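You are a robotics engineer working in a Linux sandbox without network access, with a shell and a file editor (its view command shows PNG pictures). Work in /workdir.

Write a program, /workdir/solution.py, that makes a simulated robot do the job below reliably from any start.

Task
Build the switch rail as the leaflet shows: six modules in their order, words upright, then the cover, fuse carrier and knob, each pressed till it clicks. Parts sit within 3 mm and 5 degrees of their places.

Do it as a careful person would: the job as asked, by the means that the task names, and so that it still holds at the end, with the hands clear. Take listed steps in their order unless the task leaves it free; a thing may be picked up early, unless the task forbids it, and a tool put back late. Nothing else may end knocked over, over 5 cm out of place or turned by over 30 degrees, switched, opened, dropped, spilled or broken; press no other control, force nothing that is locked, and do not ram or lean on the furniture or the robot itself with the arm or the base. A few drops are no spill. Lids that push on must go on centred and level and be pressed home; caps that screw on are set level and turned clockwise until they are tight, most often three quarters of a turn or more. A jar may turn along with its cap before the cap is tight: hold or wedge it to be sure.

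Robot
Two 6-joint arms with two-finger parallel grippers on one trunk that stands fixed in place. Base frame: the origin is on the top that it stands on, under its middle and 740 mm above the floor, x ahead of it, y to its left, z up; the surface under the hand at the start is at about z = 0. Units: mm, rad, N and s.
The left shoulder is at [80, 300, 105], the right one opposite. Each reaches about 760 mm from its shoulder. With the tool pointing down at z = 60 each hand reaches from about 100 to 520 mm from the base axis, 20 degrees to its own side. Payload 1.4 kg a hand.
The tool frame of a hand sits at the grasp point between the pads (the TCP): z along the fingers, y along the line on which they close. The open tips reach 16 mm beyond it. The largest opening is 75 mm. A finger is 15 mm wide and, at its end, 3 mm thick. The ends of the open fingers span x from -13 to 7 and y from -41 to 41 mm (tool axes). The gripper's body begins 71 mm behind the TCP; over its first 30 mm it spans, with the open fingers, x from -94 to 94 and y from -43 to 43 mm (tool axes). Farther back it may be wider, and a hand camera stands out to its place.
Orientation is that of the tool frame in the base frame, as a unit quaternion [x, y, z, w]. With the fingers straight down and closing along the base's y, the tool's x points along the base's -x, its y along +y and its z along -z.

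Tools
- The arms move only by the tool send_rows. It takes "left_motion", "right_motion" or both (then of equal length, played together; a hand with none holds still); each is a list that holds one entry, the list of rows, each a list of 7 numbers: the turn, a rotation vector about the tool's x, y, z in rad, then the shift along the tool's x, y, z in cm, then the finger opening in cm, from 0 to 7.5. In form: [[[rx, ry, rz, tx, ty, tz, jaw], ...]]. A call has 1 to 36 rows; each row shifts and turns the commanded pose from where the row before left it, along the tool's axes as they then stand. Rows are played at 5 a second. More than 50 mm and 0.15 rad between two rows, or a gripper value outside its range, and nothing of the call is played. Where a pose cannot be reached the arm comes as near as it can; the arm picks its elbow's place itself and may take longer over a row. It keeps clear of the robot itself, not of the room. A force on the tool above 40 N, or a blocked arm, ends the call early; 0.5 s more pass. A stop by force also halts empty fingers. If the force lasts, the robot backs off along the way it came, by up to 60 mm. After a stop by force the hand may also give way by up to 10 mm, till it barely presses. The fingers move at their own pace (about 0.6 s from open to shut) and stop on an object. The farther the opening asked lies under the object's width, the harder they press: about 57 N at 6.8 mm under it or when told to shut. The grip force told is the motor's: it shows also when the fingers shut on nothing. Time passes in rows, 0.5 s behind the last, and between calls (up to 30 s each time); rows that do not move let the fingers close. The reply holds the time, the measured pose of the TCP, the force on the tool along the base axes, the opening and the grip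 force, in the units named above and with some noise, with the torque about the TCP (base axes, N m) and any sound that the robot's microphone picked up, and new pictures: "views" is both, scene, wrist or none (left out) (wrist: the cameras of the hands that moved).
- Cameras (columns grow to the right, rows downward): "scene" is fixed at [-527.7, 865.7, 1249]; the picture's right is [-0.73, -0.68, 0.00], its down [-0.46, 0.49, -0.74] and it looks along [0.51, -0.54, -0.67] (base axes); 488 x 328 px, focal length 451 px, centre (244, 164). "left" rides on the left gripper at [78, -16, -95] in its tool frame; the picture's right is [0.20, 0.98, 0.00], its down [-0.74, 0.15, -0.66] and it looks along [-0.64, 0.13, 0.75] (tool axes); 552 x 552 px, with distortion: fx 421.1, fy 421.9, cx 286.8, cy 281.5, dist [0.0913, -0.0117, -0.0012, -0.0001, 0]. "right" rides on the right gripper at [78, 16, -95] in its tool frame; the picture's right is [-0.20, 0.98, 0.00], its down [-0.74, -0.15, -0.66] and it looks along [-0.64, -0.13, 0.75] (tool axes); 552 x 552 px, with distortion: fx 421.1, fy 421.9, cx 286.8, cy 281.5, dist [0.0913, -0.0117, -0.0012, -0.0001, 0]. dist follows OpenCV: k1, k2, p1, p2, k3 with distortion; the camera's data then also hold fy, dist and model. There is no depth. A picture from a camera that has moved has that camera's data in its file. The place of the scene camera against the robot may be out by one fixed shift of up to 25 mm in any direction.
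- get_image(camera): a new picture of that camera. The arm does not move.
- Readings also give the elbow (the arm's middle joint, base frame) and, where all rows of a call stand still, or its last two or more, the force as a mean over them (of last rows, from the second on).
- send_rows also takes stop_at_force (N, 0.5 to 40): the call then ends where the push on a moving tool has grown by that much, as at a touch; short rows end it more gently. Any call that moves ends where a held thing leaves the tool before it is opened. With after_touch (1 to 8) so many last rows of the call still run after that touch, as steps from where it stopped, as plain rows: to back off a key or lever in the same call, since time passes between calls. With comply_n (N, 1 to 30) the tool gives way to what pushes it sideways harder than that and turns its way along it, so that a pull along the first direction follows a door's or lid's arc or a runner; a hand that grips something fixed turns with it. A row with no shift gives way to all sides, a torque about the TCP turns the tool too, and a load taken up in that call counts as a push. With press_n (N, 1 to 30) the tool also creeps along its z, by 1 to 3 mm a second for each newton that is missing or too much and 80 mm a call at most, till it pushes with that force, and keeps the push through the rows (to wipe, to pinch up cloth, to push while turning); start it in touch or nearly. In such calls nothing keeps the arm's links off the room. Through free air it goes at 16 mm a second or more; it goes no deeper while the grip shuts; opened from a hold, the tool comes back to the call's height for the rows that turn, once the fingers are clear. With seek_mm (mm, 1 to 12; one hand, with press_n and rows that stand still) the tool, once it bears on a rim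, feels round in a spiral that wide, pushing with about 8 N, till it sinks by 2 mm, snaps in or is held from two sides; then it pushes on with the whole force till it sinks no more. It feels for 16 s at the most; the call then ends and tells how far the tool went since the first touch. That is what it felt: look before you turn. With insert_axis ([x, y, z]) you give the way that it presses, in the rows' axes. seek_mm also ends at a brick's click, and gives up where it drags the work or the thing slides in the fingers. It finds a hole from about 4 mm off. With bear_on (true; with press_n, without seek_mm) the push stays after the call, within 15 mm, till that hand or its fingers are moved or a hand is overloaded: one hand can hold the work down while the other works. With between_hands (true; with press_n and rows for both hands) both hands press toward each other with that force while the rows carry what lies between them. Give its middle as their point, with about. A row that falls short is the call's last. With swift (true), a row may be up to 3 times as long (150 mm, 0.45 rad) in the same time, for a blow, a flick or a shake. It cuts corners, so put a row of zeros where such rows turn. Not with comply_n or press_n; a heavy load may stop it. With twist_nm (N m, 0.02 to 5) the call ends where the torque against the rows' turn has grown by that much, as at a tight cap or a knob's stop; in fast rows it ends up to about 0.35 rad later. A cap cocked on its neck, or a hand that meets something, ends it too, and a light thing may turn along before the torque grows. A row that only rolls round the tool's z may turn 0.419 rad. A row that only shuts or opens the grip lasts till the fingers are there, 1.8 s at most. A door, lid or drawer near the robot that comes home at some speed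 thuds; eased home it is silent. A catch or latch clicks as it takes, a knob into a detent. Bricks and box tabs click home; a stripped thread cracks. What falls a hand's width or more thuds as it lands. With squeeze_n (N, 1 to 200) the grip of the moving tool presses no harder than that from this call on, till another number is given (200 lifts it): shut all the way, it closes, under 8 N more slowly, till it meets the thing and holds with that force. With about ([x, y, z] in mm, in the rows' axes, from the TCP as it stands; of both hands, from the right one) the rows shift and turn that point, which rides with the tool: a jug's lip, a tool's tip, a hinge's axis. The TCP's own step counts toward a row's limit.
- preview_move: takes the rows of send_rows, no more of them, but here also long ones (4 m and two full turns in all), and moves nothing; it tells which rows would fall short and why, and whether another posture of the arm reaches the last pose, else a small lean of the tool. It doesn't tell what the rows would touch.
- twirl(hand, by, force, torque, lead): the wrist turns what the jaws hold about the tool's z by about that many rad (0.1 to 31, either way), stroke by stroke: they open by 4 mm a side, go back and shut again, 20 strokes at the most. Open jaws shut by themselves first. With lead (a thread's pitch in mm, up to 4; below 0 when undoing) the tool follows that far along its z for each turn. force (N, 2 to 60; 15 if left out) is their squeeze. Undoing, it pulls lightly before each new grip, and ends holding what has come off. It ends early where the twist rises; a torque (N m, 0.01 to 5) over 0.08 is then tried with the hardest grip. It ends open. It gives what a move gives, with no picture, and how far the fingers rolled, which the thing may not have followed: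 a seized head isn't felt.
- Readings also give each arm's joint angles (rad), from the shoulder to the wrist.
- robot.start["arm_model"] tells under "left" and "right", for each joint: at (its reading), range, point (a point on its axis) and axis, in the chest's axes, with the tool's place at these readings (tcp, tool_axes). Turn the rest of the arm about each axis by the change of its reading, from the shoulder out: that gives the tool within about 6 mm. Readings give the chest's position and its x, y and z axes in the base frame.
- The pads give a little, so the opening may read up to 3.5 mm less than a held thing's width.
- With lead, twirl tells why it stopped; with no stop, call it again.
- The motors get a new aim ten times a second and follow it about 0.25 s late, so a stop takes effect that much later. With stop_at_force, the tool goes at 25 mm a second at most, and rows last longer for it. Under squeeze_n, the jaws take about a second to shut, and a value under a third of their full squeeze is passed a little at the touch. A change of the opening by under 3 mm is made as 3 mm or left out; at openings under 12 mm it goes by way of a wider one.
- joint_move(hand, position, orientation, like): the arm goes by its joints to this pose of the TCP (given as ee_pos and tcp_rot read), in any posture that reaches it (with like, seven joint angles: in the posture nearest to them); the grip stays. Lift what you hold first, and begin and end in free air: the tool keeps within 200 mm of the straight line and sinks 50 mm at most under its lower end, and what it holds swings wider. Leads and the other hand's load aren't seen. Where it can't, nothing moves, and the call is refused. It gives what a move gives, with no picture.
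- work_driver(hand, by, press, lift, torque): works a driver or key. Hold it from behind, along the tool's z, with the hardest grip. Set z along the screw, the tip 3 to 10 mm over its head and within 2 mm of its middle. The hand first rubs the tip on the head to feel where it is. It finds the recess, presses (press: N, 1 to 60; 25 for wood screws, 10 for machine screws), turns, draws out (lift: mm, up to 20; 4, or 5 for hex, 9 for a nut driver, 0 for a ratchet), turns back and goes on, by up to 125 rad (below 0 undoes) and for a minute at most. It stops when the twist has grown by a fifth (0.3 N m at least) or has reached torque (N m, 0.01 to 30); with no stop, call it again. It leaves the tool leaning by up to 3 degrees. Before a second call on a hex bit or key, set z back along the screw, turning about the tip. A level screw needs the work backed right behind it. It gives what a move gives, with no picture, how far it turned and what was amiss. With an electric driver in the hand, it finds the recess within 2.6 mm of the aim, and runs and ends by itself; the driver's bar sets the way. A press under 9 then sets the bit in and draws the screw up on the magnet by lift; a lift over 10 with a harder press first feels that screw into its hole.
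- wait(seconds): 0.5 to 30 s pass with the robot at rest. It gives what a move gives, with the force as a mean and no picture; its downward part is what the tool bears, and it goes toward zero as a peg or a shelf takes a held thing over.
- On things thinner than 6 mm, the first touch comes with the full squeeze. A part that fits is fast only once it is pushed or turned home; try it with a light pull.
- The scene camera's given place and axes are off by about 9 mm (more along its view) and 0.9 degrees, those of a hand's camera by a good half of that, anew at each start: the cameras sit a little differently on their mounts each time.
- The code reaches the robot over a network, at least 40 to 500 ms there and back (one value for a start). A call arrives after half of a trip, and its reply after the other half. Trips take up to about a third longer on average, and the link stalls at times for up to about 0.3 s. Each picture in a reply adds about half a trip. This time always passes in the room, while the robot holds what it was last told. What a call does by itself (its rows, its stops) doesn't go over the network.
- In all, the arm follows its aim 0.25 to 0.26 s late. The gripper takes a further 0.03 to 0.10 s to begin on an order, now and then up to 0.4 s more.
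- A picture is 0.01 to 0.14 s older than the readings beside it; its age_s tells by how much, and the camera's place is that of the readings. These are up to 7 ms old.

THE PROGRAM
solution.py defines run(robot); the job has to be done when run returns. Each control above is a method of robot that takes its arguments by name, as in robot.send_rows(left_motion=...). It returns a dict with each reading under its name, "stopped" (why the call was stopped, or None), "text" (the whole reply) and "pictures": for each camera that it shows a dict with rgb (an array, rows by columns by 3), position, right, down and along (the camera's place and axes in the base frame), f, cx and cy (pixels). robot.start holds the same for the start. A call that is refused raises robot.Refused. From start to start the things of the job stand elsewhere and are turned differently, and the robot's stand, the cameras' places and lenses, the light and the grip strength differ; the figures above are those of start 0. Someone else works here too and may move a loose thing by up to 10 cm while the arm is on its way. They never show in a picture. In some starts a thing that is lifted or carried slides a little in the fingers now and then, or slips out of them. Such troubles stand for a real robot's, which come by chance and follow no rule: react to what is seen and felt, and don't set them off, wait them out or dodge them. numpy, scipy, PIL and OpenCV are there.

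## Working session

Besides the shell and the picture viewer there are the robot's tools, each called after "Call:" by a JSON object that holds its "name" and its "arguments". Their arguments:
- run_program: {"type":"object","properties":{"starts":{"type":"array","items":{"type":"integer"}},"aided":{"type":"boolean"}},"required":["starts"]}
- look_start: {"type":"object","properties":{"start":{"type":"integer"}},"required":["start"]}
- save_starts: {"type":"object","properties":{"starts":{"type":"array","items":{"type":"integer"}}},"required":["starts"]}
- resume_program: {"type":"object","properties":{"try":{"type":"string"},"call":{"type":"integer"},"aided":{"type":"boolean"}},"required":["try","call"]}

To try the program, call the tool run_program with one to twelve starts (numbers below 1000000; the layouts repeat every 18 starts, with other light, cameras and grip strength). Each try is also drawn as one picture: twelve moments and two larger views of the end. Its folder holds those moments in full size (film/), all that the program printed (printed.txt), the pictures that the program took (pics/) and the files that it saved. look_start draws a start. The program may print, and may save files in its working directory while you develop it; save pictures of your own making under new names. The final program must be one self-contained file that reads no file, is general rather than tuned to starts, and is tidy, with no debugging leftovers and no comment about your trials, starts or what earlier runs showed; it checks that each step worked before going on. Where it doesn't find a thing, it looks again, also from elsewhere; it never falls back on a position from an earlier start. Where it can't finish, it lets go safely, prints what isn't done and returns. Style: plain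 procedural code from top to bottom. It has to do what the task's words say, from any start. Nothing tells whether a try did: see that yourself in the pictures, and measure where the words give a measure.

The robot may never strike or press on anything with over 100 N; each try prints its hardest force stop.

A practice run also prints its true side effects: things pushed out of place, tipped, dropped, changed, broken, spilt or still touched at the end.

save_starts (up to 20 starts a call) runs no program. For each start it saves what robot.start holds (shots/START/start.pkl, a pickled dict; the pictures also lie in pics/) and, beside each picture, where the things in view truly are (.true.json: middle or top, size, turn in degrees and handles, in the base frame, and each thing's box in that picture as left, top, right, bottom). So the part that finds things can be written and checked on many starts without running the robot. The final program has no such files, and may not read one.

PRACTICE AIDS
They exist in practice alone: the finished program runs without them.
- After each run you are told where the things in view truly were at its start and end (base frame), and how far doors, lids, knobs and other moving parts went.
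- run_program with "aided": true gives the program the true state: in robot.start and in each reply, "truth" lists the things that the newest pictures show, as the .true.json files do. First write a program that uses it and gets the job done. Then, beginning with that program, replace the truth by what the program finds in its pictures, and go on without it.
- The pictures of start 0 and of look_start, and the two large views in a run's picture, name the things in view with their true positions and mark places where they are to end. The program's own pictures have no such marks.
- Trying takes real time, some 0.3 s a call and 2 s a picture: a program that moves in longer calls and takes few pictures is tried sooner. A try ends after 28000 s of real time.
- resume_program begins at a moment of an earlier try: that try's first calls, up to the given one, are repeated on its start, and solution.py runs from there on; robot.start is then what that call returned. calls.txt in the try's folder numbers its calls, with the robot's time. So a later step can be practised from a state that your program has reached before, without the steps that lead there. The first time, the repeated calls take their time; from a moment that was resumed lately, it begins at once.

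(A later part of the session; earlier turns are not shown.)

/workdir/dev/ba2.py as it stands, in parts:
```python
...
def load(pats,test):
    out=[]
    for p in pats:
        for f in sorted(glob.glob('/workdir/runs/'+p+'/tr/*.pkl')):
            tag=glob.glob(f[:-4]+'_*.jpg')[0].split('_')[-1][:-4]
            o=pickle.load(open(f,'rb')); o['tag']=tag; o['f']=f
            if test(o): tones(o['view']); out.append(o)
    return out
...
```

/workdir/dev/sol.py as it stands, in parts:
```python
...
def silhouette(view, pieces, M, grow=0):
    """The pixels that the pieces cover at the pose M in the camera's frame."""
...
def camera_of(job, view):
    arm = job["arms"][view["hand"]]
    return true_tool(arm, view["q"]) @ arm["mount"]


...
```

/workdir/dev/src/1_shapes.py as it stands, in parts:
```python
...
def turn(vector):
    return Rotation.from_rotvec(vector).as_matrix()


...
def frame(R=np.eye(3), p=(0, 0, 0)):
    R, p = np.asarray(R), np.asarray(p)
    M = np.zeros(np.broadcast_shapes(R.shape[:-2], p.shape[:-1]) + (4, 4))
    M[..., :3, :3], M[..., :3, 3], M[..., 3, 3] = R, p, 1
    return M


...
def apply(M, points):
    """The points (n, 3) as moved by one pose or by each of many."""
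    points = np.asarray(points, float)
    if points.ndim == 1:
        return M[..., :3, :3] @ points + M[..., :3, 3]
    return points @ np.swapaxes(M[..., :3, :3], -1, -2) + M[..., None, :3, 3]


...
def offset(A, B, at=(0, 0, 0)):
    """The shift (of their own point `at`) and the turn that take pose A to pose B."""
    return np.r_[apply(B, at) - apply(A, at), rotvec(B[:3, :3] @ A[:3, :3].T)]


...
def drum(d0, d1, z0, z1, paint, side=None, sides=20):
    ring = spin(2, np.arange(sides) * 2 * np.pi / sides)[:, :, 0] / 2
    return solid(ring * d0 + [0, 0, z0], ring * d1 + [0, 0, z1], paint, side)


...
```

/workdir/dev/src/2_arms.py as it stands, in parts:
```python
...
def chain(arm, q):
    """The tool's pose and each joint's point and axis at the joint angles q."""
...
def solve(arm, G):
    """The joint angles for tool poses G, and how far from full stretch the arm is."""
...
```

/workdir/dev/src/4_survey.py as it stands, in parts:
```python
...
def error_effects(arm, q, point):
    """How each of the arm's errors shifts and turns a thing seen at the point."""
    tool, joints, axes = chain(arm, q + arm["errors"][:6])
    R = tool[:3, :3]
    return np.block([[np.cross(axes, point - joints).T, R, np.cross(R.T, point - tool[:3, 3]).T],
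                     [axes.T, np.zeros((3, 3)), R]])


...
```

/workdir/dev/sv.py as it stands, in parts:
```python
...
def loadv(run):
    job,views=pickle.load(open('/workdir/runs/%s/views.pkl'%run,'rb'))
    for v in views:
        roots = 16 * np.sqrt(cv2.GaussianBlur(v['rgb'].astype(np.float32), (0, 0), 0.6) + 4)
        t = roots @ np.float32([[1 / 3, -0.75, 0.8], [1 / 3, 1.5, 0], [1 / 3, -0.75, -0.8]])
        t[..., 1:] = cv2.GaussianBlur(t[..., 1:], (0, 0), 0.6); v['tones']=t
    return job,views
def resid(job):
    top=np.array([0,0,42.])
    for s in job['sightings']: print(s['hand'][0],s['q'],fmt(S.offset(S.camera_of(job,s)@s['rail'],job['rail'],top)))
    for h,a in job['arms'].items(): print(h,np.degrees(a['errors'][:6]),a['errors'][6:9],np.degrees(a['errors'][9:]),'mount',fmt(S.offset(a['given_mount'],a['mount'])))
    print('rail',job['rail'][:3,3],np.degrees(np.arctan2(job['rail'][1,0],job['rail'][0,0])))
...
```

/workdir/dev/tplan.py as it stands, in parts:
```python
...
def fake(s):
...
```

```bash
cd /workdir/dev; cat src/7_fitting.py src/9_run.py; cat dbg.py sv.py ed.py
```

```text
# ---------------------------------------------------------------- pressing parts home

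DEPTHS = {**{name: 22 for name in MODULES}, COVER: 9, CARRIER: 8, KNOB: 12}


def see_seat(job, view, name, part, rail):
    """The rail's pose as a close picture shows it round the part, which is at the pose `part`."""
    camera = camera_of(job, view)
    free = view["free"] & ~silhouette(view, SHAPES[name], inv(camera) @ part, 7)
    mouth = SEATS[name][:3, 3] + [0, 0, DEPTHS[name]]
    pose, agreement = fit_edges([(view, camera, rail_pieces(job), free, ())], rail, mouth,
                                np.r_[4, 4, 4, [0.02] * 3], (16, 12, 8, 5, 3, 2), 2)
    trace(job, view, "rail", pose, "rail", ag=agreement, moved=offset(job["rail"], pose, mouth), part=offset(SEATS[name], inv(pose) @ part))  #DBG
    if agreement < 0.5:
        raise Setback("the seat of the %s does not show clearly" % name)
    return pose


def feel_in(job, hand, name, seat):
    """Lowers the part lightly, aiming anew after each miss, until it sinks into the seat (a pose as seen)."""
    held, depth = job["arms"][hand]["load"]["pose"], DEPTHS[name]
    places = np.dstack(np.meshgrid(*[np.arange(-3, 3.1, 0.25)] * 2))
    belief = np.exp(-np.linalg.norm(places, axis=2) / 0.6)
    where = lambda: (inv(seat) @ tool_now(job, hand) @ held)[:3, 3]
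    for _ in range(6):
        aim = places.reshape(-1, 2)[cv2.GaussianBlur(belief, (0, 0), 2).argmax()]
        for height in (4.5, 3, 1.5):
            glide(job, hand, seat @ shift(*aim, depth + height) @ inv(held))
        send(job, hand, still(job, hand, 6), press_n=5)
        print("    probe", aim, where(), job["reply"].get(hand + "_mean force"))  #DBG
        if where()[2] < 0.85 * depth - 0.5:
            send(job, hand, still(job, hand, 8), press_n=8)
            print("    slid", where())  #DBG
            if where()[2] < 0.6 * depth:
                return True
        belief *= 1 - 0.85 * np.exp(-np.square(places - where()[:2]).sum(2) / 0.8)
    glide(job, hand, seat @ shift(z=38) @ inv(held))
    return False


def enter(job, hand, name):
    """Steers the held part into the mouth of its seat; returns the rail's pose as seen, and the seat in it."""
    arm, rail = job["arms"][hand], job["rail"]
    load, seats = arm["load"], seats_of(name)
    seats = seats[across(seats @ inv(load["pose"]))]
    q, margin = reach(arm, shift(z=38) @ rail @ seats @ inv(load["pose"]))
    seat = seats[(np.minimum(margin, 0.4) + np.minimum(room_gauge(job, hand)(q).min(1), 10) / 100).argmax()]
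    above = lambda height, aside=0: rail @ shift(0, aside, height) @ seat @ inv(load["pose"])
    for _ in range(5):
        sides = np.array([above(38, aside) for aside in (-75, 75)])
        q, margin = reach(arm, sides)
        ease = np.minimum(margin, 0.2) * 5 + np.minimum(room_gauge(job, hand)(q).min(1), 12) / 10
        travel(job, hand, sides[(ease - np.abs(q - angles_now(job, hand)).max(1) / 2).argmax()])
        see_load(job, look(job, hand))
        for height in (38, 20 if name == COVER else DEPTHS[name] + 5):
            if not glide(job, hand, above(height), 25):
                raise Setback("the %s hand was stopped on its way to the seat" % hand)
            view = look(job, hand)
            if not load_steady(job, view):
                glide(job, hand, above(38))
                break
            if height == 38 or name != COVER:
                rail = see_seat(job, view, name, tool_now(job, hand) @ load["pose"], rail)
        else:
            if feel_in(job, hand, name, rail @ seat):
                return rail, seat
    raise Setback("the %s does not go into its seat" % name)


def press(job, hand, clicks):
    """Presses down, harder and harder, until there have been more than so many clicks."""
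    for force in (20, 30):
        if job["clicks"] == clicks:
            send(job, hand, still(job, hand, 10), press_n=force)
            print("    pressed", force, tool_now(job, hand)[:3, 3], job["reply"][hand + "_wrist_force"])  #DBG
    if job["clicks"] == clicks:
        send(job, hand, [[0, 0, 0, 0, 0, 0.12, job["arms"][hand]["jaw"] / 10]] * 20)
        print("    pushed", tool_now(job, hand)[:3, 3], job["reply"][hand + "_wrist_force"])  #DBG


def see_in_seat(job, hand, name, rail, seat):
    """How high a part that was let go stands above its seat, or None if it does not show in it."""
    view = look(job, hand)
    rail = see_seat(job, view, name, rail @ seat, rail)
    sight = (view, camera_of(job, view), SHAPES[name], view["free"], moved(rail_pieces(job), rail))
    fits = [fit_edges([sight], rail @ shift(z=z) @ seat, MIDDLES[name], np.r_[0.05, 0.05, 4, [0.002] * 3],
                      (8, 5, 3, 2), 1.5) for z in np.arange(0, DEPTHS[name] + 3, 3)]
    pose, edges = max(fits, key=lambda fit: fit[1] + 0.05 * (fit is fits[0]))
    trace(job, view, name, pose, "seat", edges=edges, off=offset(seat, inv(rail) @ pose))  #DBG
    return (inv(rail) @ pose - seat)[2, 3] if edges > 0.35 else None


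def insert(job, hand, name):
    """Puts the held part in its seat and presses it till it has clicked and sits home."""
    arm, clicks = job["arms"][hand], job["clicks"]
    rail, seat = enter(job, hand, name)
    held = arm["load"]["pose"]
    if name in MODULES:
        set_jaw(job, hand, 37)
    press(job, hand, clicks)
    reached = inv(rail) @ tool_now(job, hand) @ held
    print("    down", offset(seat, reached) * [1, 1, 1, 57, 57, 57])  #DBG
    let_go(job, hand, job["rail"] @ shift(z=max(0, (reached - seat)[2, 3] + 3)) @ seat)
    felt_home = job["clicks"] > clicks and (reached - seat)[2, 3] < 2
    try:
        height = see_in_seat(job, hand, name, rail, seat)
    except Setback:
        height = None
    if not felt_home and (height is None or height > 1.5):
        raise Setback("the %s has not gone home" % name)
    del job["loose"][name]
    job["seated"].append(name)
# ---------------------------------------------------------------- the job

def new_job(robot):
    """What is known to begin with; until the leaflet is found, it may stand anywhere ahead of the hands."""
    job = dict(robot=robot, reply=robot.start, arms={hand: read_arm(robot.start, hand) for hand in HANDS},
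               rail=None, sightings=[], doubt=None, loose={}, last={}, seated=[], clicks=0, read=set(),
               failures={name: np.zeros(2 * len(GRASPS[name])) for name in PARTS},
               floor=70, dice=np.random.default_rng(0))
    front = 30 + max(tool_now(job, hand)[0, 3] for hand in HANDS)
    job["furniture"] = [("leaflet", frame(spin(2, -90 * DEG), (front, y, 0))) for y in (-420, 0, 420)]
    return job


def fit_part(job, name):
    """Finds a part, regrasps it as needed and seats it, starting afresh after each setback."""
    for _ in range(30):
        grasp = None
        try:
            empty_hands(job)
            locate(job, name)
            hand, grasp, target = plan(job, name)
            print("PLAN", name, hand, grasp["width"], grasp["opening"], "tilt %.0f" % (np.arccos(-(job["loose"][name] @ grasp["pose"])[2, 2]) / DEG), job["loose"][name][:2, 3], "->", "seat" if target is None else (target[:2, 3], target[2, 2].round()), "c%.1f" % job["dbg1"])  #DBG
            pick(job, hand, name, grasp)
            if target is None:
                insert(job, hand, name)
                return
            put_down(job, hand, target)
            job["failures"][name][:] = 0
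        except Unseen:
            raise
        except Setback as why:
            print("Trying again: %s." % why)
            on_setback(job, why)  #DBG
            if grasp is not None:
                job["failures"][name][grasp["number"]] += 0.3 if isinstance(why, Lost) else 1.5
            for hand in HANDS:
                back_off(job, hand)
    raise Setback("the %s could not be fitted" % name)


def withdraw(job):
    """Leaves both hands empty and away from the rail."""
    for _ in range(4):
        try:
            empty_hands(job)
            for hand in HANDS:
                park(job, hand)
            return
        except Setback:
            for hand in HANDS:
                back_off(job, hand)


def run(robot):
    job = new_job(robot)
    try:
        survey(job)
        checkpoint(job, "survey")  #DBG
        for name in PARTS:
            fit_part(job, name)
            checkpoint(job, "c%d" % PARTS.index(name))  #DBG
    except (Setback, robot.Refused) as why:
        print("Giving up: %s." % why)
    withdraw(job)
    left = [name for name in PARTS if name not in job["seated"]]
    print("Not fitted: %s." % ", ".join(left) if left else "All nine parts are fitted.")
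import pickle, numpy as np, time, os
np.set_printoptions(precision=2,suppress=True,linewidth=200)
import sol as S; T0=time.time()
KIND={'switch rail cover':S.COVER,'black fuse carrier':S.CARRIER,'dimmer knob':S.KNOB,**{n:n for n in S.MODULES}}
def truths(lst): return {KIND[t['name']]:t for t in lst if t['name'] in KIND}
def record(robot):
    """wraps the robot so that all replies are kept"""
    log=[]
    class R:
        start=robot.start; Refused=robot.Refused
        def __getattr__(s,n):
            def f(**k):
                r=getattr(robot,n)(**k); log.append((n,k,r)); return r
            return f
    return R(),log
def report(job,T):
    for n in S.PARTS:
        if n not in job['loose']: print('   MISSING',n,T.get(n,{}).get('centre')); continue
        M=job['loose'][n]; c=S.apply(M,S.MIDDLES[n]); t=T.get(n)
        if t: print('   %-20s'%n,c,'err',c-t['centre'],'tilt %.0f/%d'%(np.degrees(np.arccos(np.clip(M[2,2],-1,1))),t['tilt']),'yaw %.1f'%((np.degrees(np.arctan2(M[1,1],M[0,1]))-90-t['yaw']+90)%180-90))
import cv2
N=[0]
def overlay(view,camera,pieces,pose,col=(255,0,255),im=None,sc=1):
    im=cv2.resize(view['rgb'],None,fx=sc,fy=sc,interpolation=cv2.INTER_CUBIC) if im is None else im
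    P,D=S.edge_samples(pieces,1.5 if len(pieces)<9 else 3)
    try: idx,px,*_=S.visible_edges(view,pieces,S.inv(camera)@pose,P,D,view['free'],0)
    except Exception: return im
    for u in px: cv2.circle(im,tuple(np.round((u+.5)*sc-.5).astype(int)),0,col,-1)
    return im
def fmt(v):
    if isinstance(v,np.ndarray) and v.shape==(6,): v=v*[1,1,1,57.3,57.3,57.3]
    if isinstance(v,np.ndarray): return '['+' '.join('%.1f'%x for x in v.ravel())+']'
    return '%.2f'%v if isinstance(v,(float,np.floating)) else str(v)
def trace(job,view,name,pose,tag,**k):
    N[0]+=1
    print('%3d t%.0f %s %s %s %s'%(N[0],job['reply']['t'],view['hand'][0],name[:6],tag,' '.join(a+'='+fmt(v) for a,v in k.items())))
    if os.environ.get('NOTRACE'): return
    os.makedirs('tr',exist_ok=True)
    im=view['rgb'].copy() if pose is None else overlay(view,S.camera_of(job,view),S.rail_pieces(job) if name=='rail' else S.SHAPES[name],pose)
    if os.environ.get('KEEP') and pose is not None: pickle.dump(dict(view={k:view[k] for k in ('hand','K','rgb','free','opening','q','inside')},camera=S.camera_of(job,view),name=name,pose=pose,seated=list(job['seated'])),open('tr/%03d.pkl'%N[0],'wb'))
    cv2.imwrite('tr/%03d_%s_%s.jpg'%(N[0],view['hand'],tag),im[...,::-1],[1,95])
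S.trace=trace
def checkpoint(job,name):
    pickle.dump({k:v for k,v in job.items() if k!="robot"},open(name+".pkl","wb")); print("checkpoint",name,"t",job["reply"]["t"],"cpu %.0f wall %.0f"%(time.process_time(),time.time()-T0))
def restore(robot,path):
    job=pickle.load(open('/workdir/runs/'+path+'.pkl','rb'))
    if isinstance(job,tuple):
        job=job[2]
        for a in job['arms'].values(): a['mount']=S.shift(z=-1.5)@a['mount']; a['errors'][8]+=1.5
    job['robot']=robot
    if 'left_ee_pos' in robot.start: job['reply']=robot.start
    job.setdefault('read',set()); job.setdefault('last',{}); job['floor']=job['floor'] or 35; job['failures']={n:np.zeros(2*len(S.GRASPS[n])) for n in S.PARTS}
    return job
SB=[0]
def on_setback(job,why):
    SB[0]+=1
    if not isinstance(why,S.Lost) or 'other way' not in str(why): checkpoint(job,'sb%d'%SB[0])
    if SB[0]>=int(os.environ.get('MAXSB',12)): raise RuntimeError('too many setbacks')
S.on_setback=on_setback
S.checkpoint=checkpoint
def keep_views(job,views):
    if os.environ.get('KEEPV'): pickle.dump(({k:v for k,v in job.items() if k!='robot'},[{k:v for k,v in w.items() if k not in('tones',)} for w in views]),open('views.pkl','wb'))
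S.keep_views=keep_views
from dbg import *
from tplan import fake
import sys
def loadv(run):
    job,views=pickle.load(open('/workdir/runs/%s/views.pkl'%run,'rb'))
    for v in views:
        roots = 16 * np.sqrt(cv2.GaussianBlur(v['rgb'].astype(np.float32), (0, 0), 0.6) + 4)
        t = roots @ np.float32([[1 / 3, -0.75, 0.8], [1 / 3, 1.5, 0], [1 / 3, -0.75, -0.8]])
        t[..., 1:] = cv2.GaussianBlur(t[..., 1:], (0, 0), 0.6); v['tones']=t
    return job,views
def resid(job):
    top=np.array([0,0,42.])
    for s in job['sightings']: print(s['hand'][0],s['q'],fmt(S.offset(S.camera_of(job,s)@s['rail'],job['rail'],top)))
    for h,a in job['arms'].items(): print(h,np.degrees(a['errors'][:6]),a['errors'][6:9],np.degrees(a['errors'][9:]),'mount',fmt(S.offset(a['given_mount'],a['mount'])))
    print('rail',job['rail'][:3,3],np.degrees(np.arctan2(job['rail'][1,0],job['rail'][0,0])))
if __name__=='__main__':
    run=sys.argv[1]; job,views=loadv(run); T=fake(int(run.split('start')[1])%18); resid(job); print('true rail',T['rail'][:2,3])
    ims=[]
    for i,v in enumerate(views):
        im=v['rgb'].copy(); cam=S.camera_of(job,v)
        for n,M in [('rail',T['rail']),*T['loose'].items(),*T['furniture']]:
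            m=S.silhouette(v,S.SHAPES[n],S.inv(cam)@M).astype(np.uint8); cv2.drawContours(im,cv2.findContours(m,cv2.RETR_LIST,cv2.CHAIN_APPROX_NONE)[0],-1,(255,0,255),2)
        im=cv2.resize(im[::-1,::-1,::-1],None,fx=.5,fy=.5,interpolation=cv2.INTER_AREA); cv2.putText(im,'%d%s'%(i,v['hand'][0]),(4,14),0,.5,(0,255,255),1); ims.append(im)
    if len(sys.argv)>2: ims=ims[int(sys.argv[2]):int(sys.argv[3])]
    while len(ims)%6: ims.append(ims[0]*0)
    cv2.imwrite('v/a.png',np.vstack([np.hstack(ims[i:i+6]) for i in range(0,len(ims),6)]))
def sub(f,a,b,n=1):
    f='/workdir/dev/src/'+f
    s=open(f).read(); assert s.count(a)>=1,(f,a); open(f,'w').write(s.replace(a,b) if n==0 else s.replace(a,b,n))
def between(f,a,b,new):
    f='/workdir/dev/src/'+f
    s=open(f).read(); i=s.index(a); j=len(s) if b is None else s.index(b,i); open(f,'w').write(s[:i]+new+s[j:])
```

```bash
cd /workdir/dev; python3 sv.py 024_start4; cat ../runs/024_start4/printed.txt | tail -40; cat tplan.py | head -40
```

```text
l [ 0.69 -0.12  1.77  1.19  1.55 -0.09] [-0.7 0.0 1.0 -0.1 -0.2 -0.1]
l [ 0.96 -0.45  1.99  1.4   1.2   1.03] [0.9 0.8 -0.8 0.2 -0.2 0.2]
r [-0.23 -0.39  2.06  1.44  1.03  1.61] [1.6 0.1 0.3 -0.5 -0.3 -0.0]
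r [ 0.21 -0.05  1.86  1.13  0.96  1.41] [-0.1 0.4 0.3 -0.5 0.2 0.2]
r [ 1.14 -0.12  1.74  1.42  1.73 -1.75] [0.5 1.1 0.1 -0.1 -0.3 -0.1]
r [ 1.53 -0.52  1.99  1.4   2.05 -1.91] [-1.7 -1.0 -0.7 0.2 -0.1 -0.0]
r [ 1.03 -0.09  1.84  1.21  1.84  1.27] [-0.7 -0.2 0.3 -0.3 -0.1 0.1]
r [ 1.87 -0.44  2.34  1.2   2.32 -1.11] [0.5 -0.6 -0.3 -0.0 -0.3 -0.1]
l [ 1.32  0.51  1.19  1.38  1.8  -1.88] [0.1 0.5 -1.0 0.1 -0.2 -0.1]
l [1.26 0.61 0.99 1.43 1.9  1.18] [-0.5 -0.1 -1.0 0.2 0.1 -0.0]
l [0.66 0.41 1.67 0.92 0.82 1.32] [0.5 -0.5 1.4 -0.1 -0.2 -0.0]
l [ 0.97  0.07  1.3   1.41  1.52 -1.95] [-0.1 -0.5 0.3 0.0 -0.4 -0.0]
left [ 0.57  0.99 -0.49  0.38 -1.91  3.49] [ 0.44 -0.72 -0.03] [-0.08 -0.09  0.06] mount [-2.1 3.5 -1.6 -0.5 -0.2 0.3]
right [-1.75 -0.    1.76  2.91  2.3  -2.07] [ 0.31  0.79 -0.4 ] [-0.17  0.05 -0.1 ] mount [9.9 1.4 -0.8 0.0 -0.3 -0.2]
rail [ 240.89 -100.3     0.  ] -91.64322114071119
true rail [250. -90.]
    rail fit 0.23 [252. -80.]
    leaflet fit 0.33 [465. -95.] -92.0
    carton fit 0.33 [453. 382.] -100.0
    carton fit 0.38 [ 426. -578.] -90.0
    cover fit 0.38 [ 408. -320.]
  1 t149 l yellow spot sure=0.93 shown=0.63 at=[229.3 194.7 10.9] label=yellow hood module
  2 t149 l knob spot sure=0.53 shown=0.75 at=[333.0 103.2 -0.0] label=knob
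  3 t149 l knob spot sure=0.72 shown=1.00 at=[41.8 144.6 -0.0] label=knob
  4 t149 l white  spot sure=0.53 shown=0.91 at=[332.5 -218.3 11.0] label=white fuse module
  5 t149 l white  spot sure=0.92 shown=1.00 at=[160.4 -93.3 0.6] label=white fuse module
  6 t149 l yellow spot sure=0.84 shown=1.00 at=[229.3 196.9 10.7] label=yellow hood module
  7 t149 r blue f spot sure=0.85 shown=1.00 at=[332.5 -220.9 10.9] label=blue fridge module
  8 t149 r green  spot sure=0.77 shown=1.00 at=[338.7 -359.0 10.3] label=green washer module
  9 t149 r fuse c spot sure=0.71 shown=1.00 at=[124.9 -233.7 8.2] label=fuse carrier
 10 t149 r green  spot sure=0.87 shown=0.25 at=[262.7 -357.1 10.8] label=red oven module
 11 t149 r red ov spot sure=0.80 shown=1.00 at=[258.3 -356.1 10.3] label=red oven module
 12 t149 r fuse c spot sure=0.55 shown=0.85 at=[344.3 86.9 4.8] label=fuse carrier
 13 t149 r grey d spot sure=0.59 shown=1.00 at=[343.9 72.4 10.6] label=grey dimmer module
checkpoint survey t 148.8 cpu 60 wall 162
from dbg import *
import json,sys
def truepose(t,sgn=-1):
    R=S.spin(2,np.radians(t['yaw']))@S.spin(1,sgn*np.radians(t['tilt']))
    return S.frame(R,np.array(t['centre'])-R@[0,0,t['size'][2]/2])
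def fake(s):
    st=pickle.load(open(f'/workdir/shots/{s}/start.pkl','rb'))
    class R: start=st
    job=S.new_job(R); job['floor']=35; job['furniture']=[]
    T={t['name']:t for c in ('scene','left','right') for t in json.load(open(f'/workdir/shots/{s}/pics/000_{c}.true.json'))['things']}
    for n,t in T.items():
        if n in KIND:
            M=truepose(t); M[2,3]-=S.apply(M,S.corners_of(S.SHAPES[KIND[n]]))[:,2].min(); job['loose'][KIND[n]]=M
    c=np.array(T['rail housing carton']['centre'])
    job['rail']=S.frame(S.spin(2,-np.pi/2),(c[0]-215,c[1]-500,0))
    for n in ('rail housing carton','rail module carton'):
        t=T[n]; job['furniture'].append(('carton',S.frame(S.spin(2,np.radians(t['yaw'])),(*t['centre'][:2],0))))
    t=T['switch rail leaflet']; job['furniture'].append(('leaflet',S.frame(S.spin(2,np.radians(t['yaw'])),(*t['centre'][:2],0))@S.shift(0,-96.5,0)))
    return job
if __name__=='__main__':
  for s in map(int,sys.argv[1:]):
    job=fake(s); t0=time.time(); print('start',s,'missing',[n for n in S.PARTS if n not in job['loose']])
    for n in S.PARTS:
        if n not in job['loose']: continue
        out=[]
        for k in range(6):
            M=job['loose'][n]
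            if M[2,2]>.9 and n in S.ROCKERS: job['read'].add(n)
            try: h,g,tg=S.plan(job,n); c=job['dbg1']
            except S.Setback as e: out.append('FAIL '+str(e)+str(M[:2,3])); break
            G=M@g['pose']; tilt=lambda G:np.degrees(np.arccos(-G[2,2]))*np.sign(G[2,0])
            if tg is None: out.append('%s seat c%.1f'%(h[0],c)); break
            out.append('%s w%d/%d %+.0f>%+.0f (%d,%d) c%.1f T%.1f'%(h[0],g['width'],g['opening'],tilt(G),tilt(tg@g['pose']),*tg[:2,3],c,job['dbg'])); job['loose'][n]=tg
        print('  %-6s'%n[:6],' | '.join(out))
        del job['loose'][n]; job['seated'].append(n)
    print('  time',time.time()-t0)
```

View /workdir/dev/v/a.png

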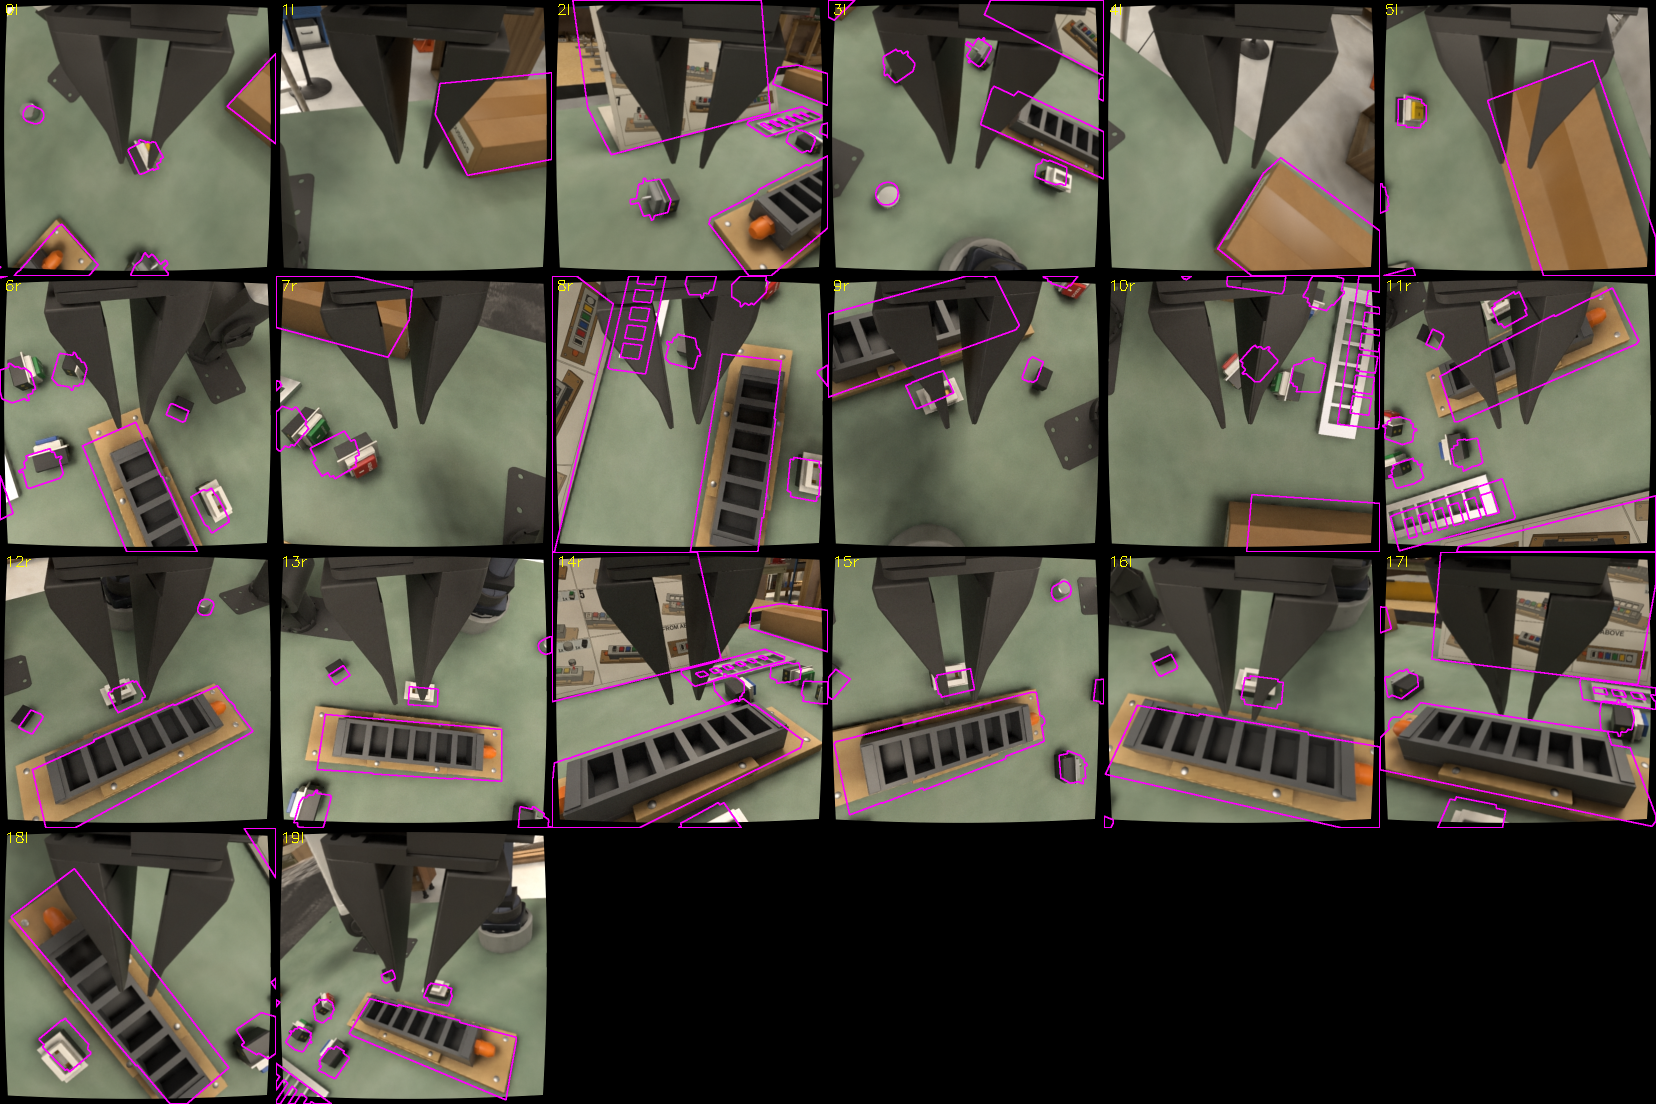

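```bash
cd /workdir/dev; cat > t40.py <<'E'
from sv import *
import copy
for run in ('024_start4','024_start0'):
    job,views=loadv(run); T=fake(int(run.split('start')[1])%18)
    print(run); resid(job); print('true',T['rail'][:2,3])
    sd=np.sqrt(np.diag(job['doubt'])); print('sd left',np.degrees(sd[:6]),'right',np.degrees(sd[12:18]),'rail',sd[24:26],np.degrees(sd[26]))
    # pin the rail at truth
    arms=job['arms']; top=np.array([0,0,42.]); job['rail']=T['rail']
    st=1/np.r_[S.ERROR_SPREAD]**2
    for h in S.HANDS:
        for it in range(5):
            H=np.diag(st); g=-st*arms[h]['errors']
            for s in job['sightings']:
                if s['hand']!=h: continue
                miss=S.offset(S.camera_of(job,s)@s['rail'],job['rail'],top)/S.SIGHT_SPREAD
                J=S.error_effects(arms[h],s['q'],S.apply(job['rail'],top))/S.SIGHT_SPREAD[:,None]
                H=H+J.T@J; g=g+J.T@miss
            arms[h]['errors']=arms[h]['errors']+np.linalg.solve(H,g)
    print('PINNED'); resid(job)
E
python3 t40.py
```

```text
024_start4
l [ 0.69 -0.12  1.77  1.19  1.55 -0.09] [-0.7 0.0 1.0 -0.1 -0.2 -0.1]
l [ 0.96 -0.45  1.99  1.4   1.2   1.03] [0.9 0.8 -0.8 0.2 -0.2 0.2]
r [-0.23 -0.39  2.06  1.44  1.03  1.61] [1.6 0.1 0.3 -0.5 -0.3 -0.0]
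r [ 0.21 -0.05  1.86  1.13  0.96  1.41] [-0.1 0.4 0.3 -0.5 0.2 0.2]
r [ 1.14 -0.12  1.74  1.42  1.73 -1.75] [0.5 1.1 0.1 -0.1 -0.3 -0.1]
r [ 1.53 -0.52  1.99  1.4   2.05 -1.91] [-1.7 -1.0 -0.7 0.2 -0.1 -0.0]
r [ 1.03 -0.09  1.84  1.21  1.84  1.27] [-0.7 -0.2 0.3 -0.3 -0.1 0.1]
r [ 1.87 -0.44  2.34  1.2   2.32 -1.11] [0.5 -0.6 -0.3 -0.0 -0.3 -0.1]
l [ 1.32  0.51  1.19  1.38  1.8  -1.88] [0.1 0.5 -1.0 0.1 -0.2 -0.1]
l [1.26 0.61 0.99 1.43 1.9  1.18] [-0.5 -0.1 -1.0 0.2 0.1 -0.0]
l [0.66 0.41 1.67 0.92 0.82 1.32] [0.5 -0.5 1.4 -0.1 -0.2 -0.0]
l [ 0.97  0.07  1.3   1.41  1.52 -1.95] [-0.1 -0.5 0.3 0.0 -0.4 -0.0]
left [ 0.57  0.99 -0.49  0.38 -1.91  3.49] [ 0.44 -0.72 -0.03] [-0.08 -0.09  0.06] mount [-2.1 3.5 -1.6 -0.5 -0.2 0.3]
right [-1.75 -0.    1.76  2.91  2.3  -2.07] [ 0.31  0.79 -0.4 ] [-0.17  0.05 -0.1 ] mount [9.9 1.4 -0.8 0.0 -0.3 -0.2]
rail [ 240.89 -100.3     0.  ] -91.64322114071119
true [250. -90.]
sd left [0.13 0.21 0.32 0.22 0.1  0.33] right [0.18 0.19 0.23 0.17 0.08 0.36] rail [0.77 0.72] 0.15888215053284244
PINNED
l [ 0.69 -0.12  1.77  1.19  1.55 -0.09] [0.3 1.0 1.8 -0.0 -0.3 -0.0]
l [ 0.96 -0.45  1.99  1.4   1.2   1.03] [0.2 1.5 1.4 0.2 -0.2 0.2]
r [-0.23 -0.39  2.06  1.44  1.03  1.61] [1.8 5.4 -1.3 -0.6 0.5 0.1]
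r [ 0.21 -0.05  1.86  1.13  0.96  1.41] [-0.4 2.4 1.7 -0.7 1.0 0.3]
r [ 1.14 -0.12  1.74  1.42  1.73 -1.75] [1.5 3.0 2.6 -0.7 0.0 -0.0]
r [ 1.53 -0.52  1.99  1.4   2.05 -1.91] [0.9 -1.6 -3.6 -0.0 0.1 0.1]
r [ 1.03 -0.09  1.84  1.21  1.84  1.27] [4.2 0.2 4.4 0.0 -0.3 0.5]
r [ 1.87 -0.44  2.34  1.2   2.32 -1.11] [5.2 -0.6 -3.4 0.2 -0.0 0.2]
l [ 1.32  0.51  1.19  1.38  1.8  -1.88] [-1.6 1.5 -2.3 -0.2 -0.5 -0.1]
l [1.26 0.61 0.99 1.43 1.9  1.18] [-2.1 0.1 -2.8 0.0 0.1 -0.0]
l [0.66 0.41 1.67 0.92 0.82 1.32] [0.9 0.2 0.4 -0.1 -0.2 -0.1]
l [ 0.97  0.07  1.3   1.41  1.52 -1.95] [0.1 0.3 0.6 -0.1 -0.7 0.0]
left [-1.24  0.18  0.65  0.26 -1.99  3.26] [ 0.61 -0.21 -1.15] [-0.02 -0.22  0.  ] mount [-2.1 3.5 -1.6 -0.5 -0.2 0.3]
right [-1.58  1.71 -0.82  3.3   2.21 -3.22] [3.35 2.41 7.6 ] [ 0.24  0.26 -0.28] mount [9.9 1.4 -0.8 0.0 -0.3 -0.2]
rail [250. -90.   0.] -90.0
024_start0
l [ 0.98 -0.48  2.02  1.4   1.2   1.07] [0.0 0.8 0.4 0.1 -0.4 0.1]
r [ 0.2  -0.33  1.91  1.43  1.25  0.49] [-0.0 0.4 0.6 -0.2 -0.1 0.1]
r [0.22 0.24 1.49 1.26 1.02 1.83] [-0.5 0.3 0.1 -0.0 -0.0 -0.2]
r [ 0.17 -0.46  1.98  1.42  1.29  0.72] [0.5 -0.8 1.0 -0.2 -0.2 -0.1]
r [0.6  0.04 1.62 1.13 1.46 0.87] [-1.0 0.1 -0.3 -0.4 -0.1 0.1]
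r [ 1.01  0.09  1.81  1.44  1.91 -1.97] [0.5 1.4 -1.3 -0.1 -0.3 -0.2]
r [ 1.59 -0.54  2.23  1.44  2.36 -1.88] [-0.3 -0.8 -0.1 -0.2 -0.2 0.0]
r [-0.44 -0.21  2.06  1.45  0.78  1.77] [0.8 0.6 0.1 0.1 -0.2 0.3]
r [ 1.34 -0.48  2.54  0.88  2.26 -1.79] [0.2 -0.7 -0.4 -0.1 -0.3 0.0]
l [ 1.41  0.68  0.9   1.43  2.12 -1.74] [-0.4 -0.4 -0.9 0.1 -0.2 -0.0]
l [ 0.89  0.5   0.88  1.46  1.32 -1.92] [-0.7 -0.9 1.9 0.3 -0.5 0.2]
l [1.07 0.37 1.4  0.86 1.66 1.  ] [-0.8 -0.4 0.3 0.2 0.2 -0.2]
l [ 1.49  0.66  1.24  1.11  2.3  -1.66] [3.1 0.8 -1.6 0.1 -0.4 0.1]
left [-0.8   1.38  0.    1.5  -0.4  -1.43] [-0.2   0.78  0.39] [-0.02  0.27 -0.08] mount [8.3 -4.4 -3.8 0.1 0.2 0.2]
right [-0.02 -0.27  0.45 -0.25  0.29 -4.2 ] [0.75 0.15 0.03] [-0.13  0.27 -0.04] mount [11.7 -4.4 -5.1 0.3 0.2 0.3]
rail [ 299.61 -141.78    0.  ] -89.74715767033965
true [ 300. -140.]
sd left [0.11 0.24 0.39 0.28 0.11 0.33] right [0.17 0.16 0.22 0.17 0.07 0.32] rail [0.68 0.8 ] 0.15609050600444418
PINNED
l [ 0.98 -0.48  2.02  1.4   1.2   1.07] [0.6 2.0 1.0 0.1 -0.3 -0.0]
r [ 0.2  -0.33  1.91  1.43  1.25  0.49] [-0.2 1.1 0.6 -0.4 -0.2 0.0]
r [0.22 0.24 1.49 1.26 1.02 1.83] [-0.1 0.0 0.3 -0.0 -0.1 -0.3]
r [ 0.17 -0.46  1.98  1.42  1.29  0.72] [0.2 0.0 0.7 -0.3 -0.2 -0.2]
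r [0.6  0.04 1.62 1.13 1.46 0.87] [-0.4 -0.2 0.4 -0.6 -0.1 -0.0]
r [ 1.01  0.09  1.81  1.44  1.91 -1.97] [0.5 1.8 -0.8 -0.1 -0.3 -0.3]
r [ 1.59 -0.54  2.23  1.44  2.36 -1.88] [0.0 -0.7 -0.4 -0.4 -0.3 -0.1]
r [-0.44 -0.21  2.06  1.45  0.78  1.77] [0.3 1.5 -0.1 0.1 -0.3 0.2]
r [ 1.34 -0.48  2.54  0.88  2.26 -1.79] [0.2 -0.6 -0.7 -0.3 -0.4 -0.1]
l [ 1.41  0.68  0.9   1.43  2.12 -1.74] [-0.8 -0.2 -1.1 -0.1 -0.3 -0.2]
l [ 0.89  0.5   0.88  1.46  1.32 -1.92] [-0.6 -0.6 1.5 0.3 -0.4 0.0]
l [1.07 0.37 1.4  0.86 1.66 1.  ] [-1.3 -0.8 0.2 0.1 0.3 -0.4]
l [ 1.49  0.66  1.24  1.11  2.3  -1.66] [2.6 0.8 -1.7 -0.1 -0.4 -0.1]
left [-0.98  1.05  0.47  1.37 -0.42 -1.76] [-0.48  0.79  0.34] [-0.03  0.26 -0.08] mount [8.3 -4.4 -3.8 0.1 0.2 0.2]
right [ 0.14 -0.05  0.16 -0.2   0.26 -3.88] [ 0.96 -0.12  0.75] [-0.24  0.23 -0.01] mount [11.7 -4.4 -5.1 0.3 0.2 0.3]
rail [ 300. -140.    0.] -90.0
```

```bash
cd /workdir/dev; cat > t41.py <<'E'
from sv import *
import json
for s in range(18):
    st=pickle.load(open(f'/workdir/shots/{s}/start.pkl','rb'))
    T=fake(s)
    th={t['name']:t for c in ('scene','left','right') for t in json.load(open(f'/workdir/shots/{s}/pics/000_{c}.true.json'))['things']}
    print(s,st['chest position'],np.ravel(st['chest axes']),T['arms']['left']['points'][0],T['arms']['right']['points'][0],th['rail housing carton']['centre'],th['rail housing carton']['yaw'],th['rail module carton']['centre'],th['switch rail leaflet']['centre'],th['switch rail leaflet']['yaw'])
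print(th.keys())
E
python3 t41.py; ls ../runs/024_start4; cat ../runs/024_start4/*.txt | grep -v "^ *[0-9]* t" | head -60 | cut -c1-220
```

```text
0 [0.1, 0.0, 104.8] [1. 0. 0. 0. 1. 0. 0. 0. 1.] [ 60.1 300.   63.9] [  60.1 -300.    63.9] [515.0, 360.0, 30.0] -92.0 [515.0, -640.0, 30.0] [613.0, -86.0, 133.0] -88.0
1 [-0.3, -0.1, 105.1] [1. 0. 0. 0. 1. 0. 0. 0. 1.] [ 59.7 299.9  64.2] [  59.7 -300.1   64.2] [465.0, 510.0, 30.0] -92.0 [465.0, -490.0, 30.0] [551.0, -121.0, 133.0] -97.0
2 [-0.0, -0.0, 104.8] [1. 0. 0. 0. 1. 0. 0. 0. 1.] [ 60.  300.   63.9] [  60.  -300.    63.9] [515.0, 460.0, 30.0] -92.0 [515.0, -540.0, 30.0] [624.0, -40.0, 133.0] -90.0
3 [-0.0, -0.0, 104.9] [1. 0. 0. 0. 1. 0. 0. 0. 1.] [ 60. 300.  64.] [  60. -300.   64.] [515.0, 560.0, 30.0] -92.0 [515.0, -440.0, 30.0] [624.0, 60.0, 133.0] -90.0
4 [0.0, 0.0, 105.1] [1. 0. 0. 0. 1. 0. 0. 0. 1.] [ 60.  300.   64.2] [  60.  -300.    64.2] [465.0, 410.0, 30.0] -92.0 [465.0, -590.0, 30.0] [574.0, -90.0, 133.0] -90.0
5 [-0.0, 0.1, 105.1] [1. 0. 0. 0. 1. 0. 0. 0. 1.] [ 60.  300.1  64.2] [  60.  -299.9   64.2] [515.0, 360.0, 30.0] -92.0 [515.0, -640.0, 30.0] [603.0, -236.0, 133.0] -88.0
6 [0.0, -0.1, 105.0] [1. 0. 0. 0. 1. 0. 0. 0. 1.] [ 60.  299.9  64.1] [  60.  -300.1   64.1] [515.0, 510.0, 30.0] -92.0 [515.0, -490.0, 30.0] [624.0, 10.0, 133.0] -90.0
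7 [-0.0, 0.2, 104.9] [1. 0. 0. 0. 1. 0. 0. 0. 1.] [ 60.  300.2  64. ] [  60.  -299.8   64. ] [515.0, 460.0, 30.0] -92.0 [515.0, -540.0, 30.0] [624.0, -40.0, 133.0] -90.0
8 [-0.1, -0.1, 105.1] [1. 0. 0. 0. 1. 0. 0. 0. 1.] [ 59.9 299.9  64.2] [  59.9 -300.1   64.2] [515.0, 460.0, 30.0] -92.0 [515.0, -540.0, 30.0] [624.0, -40.0, 133.0] -90.0
9 [0.0, -0.0, 105.1] [1. 0. 0. 0. 1. 0. 0. 0. 1.] [ 60.  300.   64.2] [  60.  -300.    64.2] [515.0, 460.0, 30.0] -92.0 [515.0, -540.0, 30.0] [608.0, -49.0, 133.0] -93.0
10 [-0.1, -0.2, 105.0] [1. 0. 0. 0. 1. 0. 0. 0. 1.] [ 59.9 299.8  64.1] [  59.9 -300.2   64.1] [465.0, 410.0, 30.0] -92.0 [465.0, -590.0, 30.0] [553.0, -157.0, 133.0] -87.0
11 [-0.1, 0.1, 105.1] [1. 0. 0. 0. 1. 0. 0. 0. 1.] [ 59.9 300.1  64.2] [  59.9 -299.9   64.2] [465.0, 510.0, 30.0] -92.0 [465.0, -490.0, 30.0] [574.0, 10.0, 133.0] -90.0
12 [-0.0, 0.0, 105.1] [1. 0. 0. 0. 1. 0. 0. 0. 1.] [ 60.  300.   64.2] [  60.  -300.    64.2] [465.0, 410.0, 30.0] -92.0 [465.0, -590.0, 30.0] [574.0, -97.0, 133.0] -90.0
13 [-0.1, 0.0, 105.0] [1. 0. 0. 0. 1. 0. 0. 0. 1.] [ 59.9 300.   64.1] [  59.9 -300.    64.1] [515.0, 360.0, 30.0] -92.0 [515.0, -640.0, 30.0] [618.0, -89.0, 133.0] -90.0
14 [-0.1, -0.0, 105.0] [1. 0. 0. 0. 1. 0. 0. 0. 1.] [ 59.9 300.   64.1] [  59.9 -300.    64.1] [515.0, 560.0, 30.0] -92.0 [515.0, -440.0, 30.0] [624.0, 60.0, 133.0] -90.0
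15 [-0.2, -0.1, 105.1] [1. 0. 0. 0. 1. 0. 0. 0. 1.] [ 59.8 299.9  64.2] [  59.8 -300.1   64.2] [515.0, 460.0, 30.0] -92.0 [515.0, -540.0, 30.0] [624.0, -40.0, 133.0] -90.0
16 [-0.2, -0.0, 105.0] [1. 0. 0. 0. 1. 0. 0. 0. 1.] [ 59.8 300.   64.1] [  59.8 -300.    64.1] [515.0, 460.0, 30.0] -92.0 [515.0, -540.0, 30.0] [616.0, -3.0, 133.0] -91.0
17 [0.1, 0.1, 105.1] [1. 0. 0. 0. 1. 0. 0. 0. 1.] [ 60.1 300.1  64.2] [  60.1 -299.9   64.2] [515.0, 460.0, 30.0] -92.0 [515.0, -540.0, 30.0] [613.0, -15.0, 133.0] -91.0
dict_keys(['white fuse module', 'red oven module', 'blue fridge module', 'green washer module', 'yellow hood module', 'grey dimmer module', 'switch rail cover', 'black fuse carrier', 'dimmer knob', 'rail housing carton', 'rail module carton', 'switch rail leaflet'])
calls.txt
film
film.png
pics
printed.txt
solution.py
survey.pkl
tr
views.pkl
1 1.2 s send_rows
2 1.4 s get_image
3 3.1 s send_rows
4 3.3 s get_image
5 4.9 s send_rows
6 5.1 s get_image
7 5.8 s get_image
8 7.4 s send_rows
9 7.7 s get_image
10 9.4 s send_rows
11 9.5 s get_image
12 11.2 s send_rows
13 11.3 s get_image
14 12.1 s get_image
15 16.0 s send_rows
16 20.5 s send_rows
17 20.6 s get_image
18 24.6 s send_rows
19 24.7 s get_image
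20 28.9 s send_rows
21 29.1 s get_image
22 31.9 s send_rows
23 32.0 s get_image
24 39.2 s send_rows
25 39.4 s get_image
26 43.0 s send_rows
27 43.4 s get_image
28 49.8 s send_rows
29 52.9 s send_rows
30 53.0 s get_image
31 55.6 s send_rows
32 55.8 s get_image
33 59.2 s send_rows
34 59.4 s get_image
35 62.8 s send_rows
36 62.9 s get_image
37 67.7 s send_rows
38 67.9 s get_image
39 71.7 s send_rows
40 71.9 s get_image
41 79.3 s send_rows
42 79.5 s get_image
43 82.5 s send_rows
44 82.7 s get_image
45 91.3 s send_rows
46 93.5 s send_rows
47 93.7 s get_image
48 102.1 s send_rows
49 103.2 s send_rows
50 103.4 s get_image
51 111.6 s send_rows
52 114.4 s send_rows
53 122.4 s send_rows
54 123.2 s send_rows
55 123.4 s get_image
56 132.0 s send_rows
57 133.9 s send_rows
58 134.0 s get_image
59 138.0 s send_rows
60 138.2 s get_image
```

```bash
cd /workdir/dev; cat > t42.py <<'E'
from sv import *
from scipy.optimize import least_squares
top=np.array([0,0,42.])
def model(arm,p,s):
    q=s['q']+p[:6]
    G=S.frame(S.turn(p[16:19]),p[13:16])
    B=S.frame(p=arm['points'][0]); G=B@G@S.inv(B)
    cam=G@S.chain(arm,q)[0]@S.frame(S.turn(p[9:12]),p[6:9])@arm['mount']
    R=s['rail'].copy(); c=S.apply(R,top); R[:3,3]+=c*p[12]
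    return cam@R
for run in ('024_start4','024_start0'):
    job,views=loadv(run); T=fake(int(run.split('start')[1])%18)
    for h in S.HANDS:
        ss=[s for s in job['sightings'] if s['hand']==h]
        for name,idx,sp in (('base',[],0),('trim',[6,7,8],10),('scale',[12],.05),('basexyz',[13,14,15],20),('baserot',[16,17],.05)):
            spread=np.r_[S.ERROR_SPREAD,[1e-6]*7]; spread[idx]=sp
            f=lambda u: np.r_[np.concatenate([S.offset(model(job['arms'][h],u*spread,s),T['rail'],top)/S.SIGHT_SPREAD for s in ss]),u]
            r=least_squares(f,np.zeros(19)); p=r.x*spread
            print(run,h,len(ss),name,'cost %.0f'%(2*r.cost),np.degrees(p[:6]),p[6:9],'scale %.3f'%p[12],p[13:16],np.degrees(p[16:19]))
E
python3 t42.py
```

```text
024_start4 left 6 base cost 73 [-1.24  0.18  0.65  0.26 -1.99  3.26] [ 0.61 -0.21 -1.15] scale -0.000 [ 0. -0.  0.] [ 0. -0.  0.]
024_start4 left 6 trim cost 68 [-1.24  0.23  0.9  -0.02 -2.    3.25] [ 0.91 -0.43 -2.63] scale -0.000 [-0.  0.  0.] [ 0. -0.  0.]
024_start4 left 6 scale cost 58 [-1.22  0.19  1.   -0.15 -2.01  3.34] [-0.41 -0.57 -0.37] scale -0.010 [-0.  0. -0.] [ 0. -0.  0.]
024_start4 left 6 basexyz cost 27 [-1.03  1.   -0.63  0.48 -1.9   3.55] [ 0.48 -0.74 -0.04] scale 0.000 [-2.1   5.21 -0.6 ] [ 0. -0.  0.]
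024_start4 left 6 baserot cost 58 [-1.39  0.68  0.74  0.14 -2.29  3.22] [ 0.52 -0.14 -1.38] scale -0.000 [-0. -0.  0.] [-0.12 -0.74  0.  ]
024_start4 right 6 base cost 417 [-1.58  1.71 -0.82  3.3   2.21 -3.22] [3.35 2.41 7.6 ] scale 0.000 [-0.  0.  0.] [-0.  0.  0.]
024_start4 right 6 trim cost 225 [-1.55  1.68 -2.16  4.62  2.13 -3.48] [ 2.52  3.15 14.16] scale 0.000 [-0. -0. -0.] [-0. -0. -0.]
024_start4 right 6 scale cost 282 [-1.65  1.94 -2.33  4.59  2.19 -3.15] [5.75 3.66 2.64] scale 0.045 [ 0. -0.  0.] [-0.  0. -0.]
024_start4 right 6 basexyz cost 39 [-0.06  0.01  1.68  2.97  2.29 -2.04] [ 0.37  0.77 -0.43] scale -0.000 [15.03  4.94 -0.36] [-0. -0. -0.]
024_start4 right 6 baserot cost 392 [-1.59  0.92 -1.28  3.81  2.17 -3.18] [2.9  2.38 7.39] scale 0.000 [ 0.  0. -0.] [-0.89  0.54 -0.  ]
024_start0 left 5 base cost 55 [-0.98  1.05  0.47  1.37 -0.42 -1.76] [-0.48  0.79  0.34] scale -0.000 [-0.  0.  0.] [ 0. -0.  0.]
024_start0 left 5 trim cost 53 [-0.97  1.    0.42  1.45 -0.41 -1.67] [-0.72  1.16  0.92] scale -0.000 [ 0.  0. -0.] [ 0. -0. -0.]
024_start0 left 5 scale cost 54 [-0.98  1.07  0.54  1.26 -0.41 -1.75] [-0.77  0.69  0.54] scale -0.003 [-0. -0. -0.] [ 0. -0.  0.]
024_start0 left 5 basexyz cost 49 [-0.62  1.31  0.23  1.35 -0.44 -1.49] [-0.34  0.86  0.78] scale -0.000 [2.16 2.5  0.98] [ 0. -0.  0.]
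024_start0 left 5 baserot cost 45 [-1.1   0.99  0.43  1.4  -0.75 -1.7 ] [-0.27  0.82  0.23] scale -0.000 [ 0. -0. -0.] [ 0.32 -0.47  0.  ]
024_start0 right 8 base cost 47 [ 0.14 -0.05  0.16 -0.2   0.26 -3.88] [ 0.96 -0.12  0.75] scale 0.000 [0. 0. 0.] [-0. -0.  0.]
024_start0 right 8 trim cost 44 [ 0.13 -0.06  0.1  -0.14  0.25 -3.88] [ 1.05 -0.18  1.08] scale 0.000 [-0. -0. -0.] [-0. -0. -0.]
024_start0 right 8 scale cost 46 [ 0.14 -0.05  0.11 -0.15  0.25 -3.87] [ 1.08 -0.09  0.55] scale 0.002 [-0. -0. -0.] [-0. -0.  0.]
024_start0 right 8 basexyz cost 33 [-0.29 -0.27  0.36 -0.16  0.29 -4.2 ] [ 0.76  0.16 -0.06] scale -0.000 [-0.32  2.96 -0.51] [-0. -0. -0.]
024_start0 right 8 baserot cost 25 [ 0.08  0.11  0.24 -0.31  0.09 -3.78] [ 0.82 -0.09  0.71] scale 0.000 [-0.  0. -0.] [-0.33 -0.44  0.  ]
```

```bash
cd /workdir/dev; cat > t43.py <<'E'
from sv import *
ims=[]
for run,idx in (('024_start4',[0,1,6,7,9,12]),):
    job,views=loadv(run)
    for i in idx:
        v=views[i]; im=v['rgb'].copy(); cam=S.camera_of(job,v)
        for y in (300,-300):
            m=S.silhouette(v,[S.box(76,200,0,4,S.BLACK,x=60,y=y)],S.inv(cam)).astype(np.uint8); cv2.drawContours(im,cv2.findContours(m,cv2.RETR_LIST,cv2.CHAIN_APPROX_NONE)[0],-1,(255,0,255),1)
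        m=S.silhouette(v,[S.drum(100,100,0,10,S.BLACK)],S.inv(cam)).astype(np.uint8); cv2.drawContours(im,cv2.findContours(m,cv2.RETR_LIST,cv2.CHAIN_APPROX_NONE)[0],-1,(255,0,255),1)
        ims.append(im[::-1,::-1,::-1])
cv2.imwrite('v/a.png',np.vstack([np.hstack(ims[:3]),np.hstack(ims[3:])]))
E
python3 t43.py
```

```text
(no output)
```

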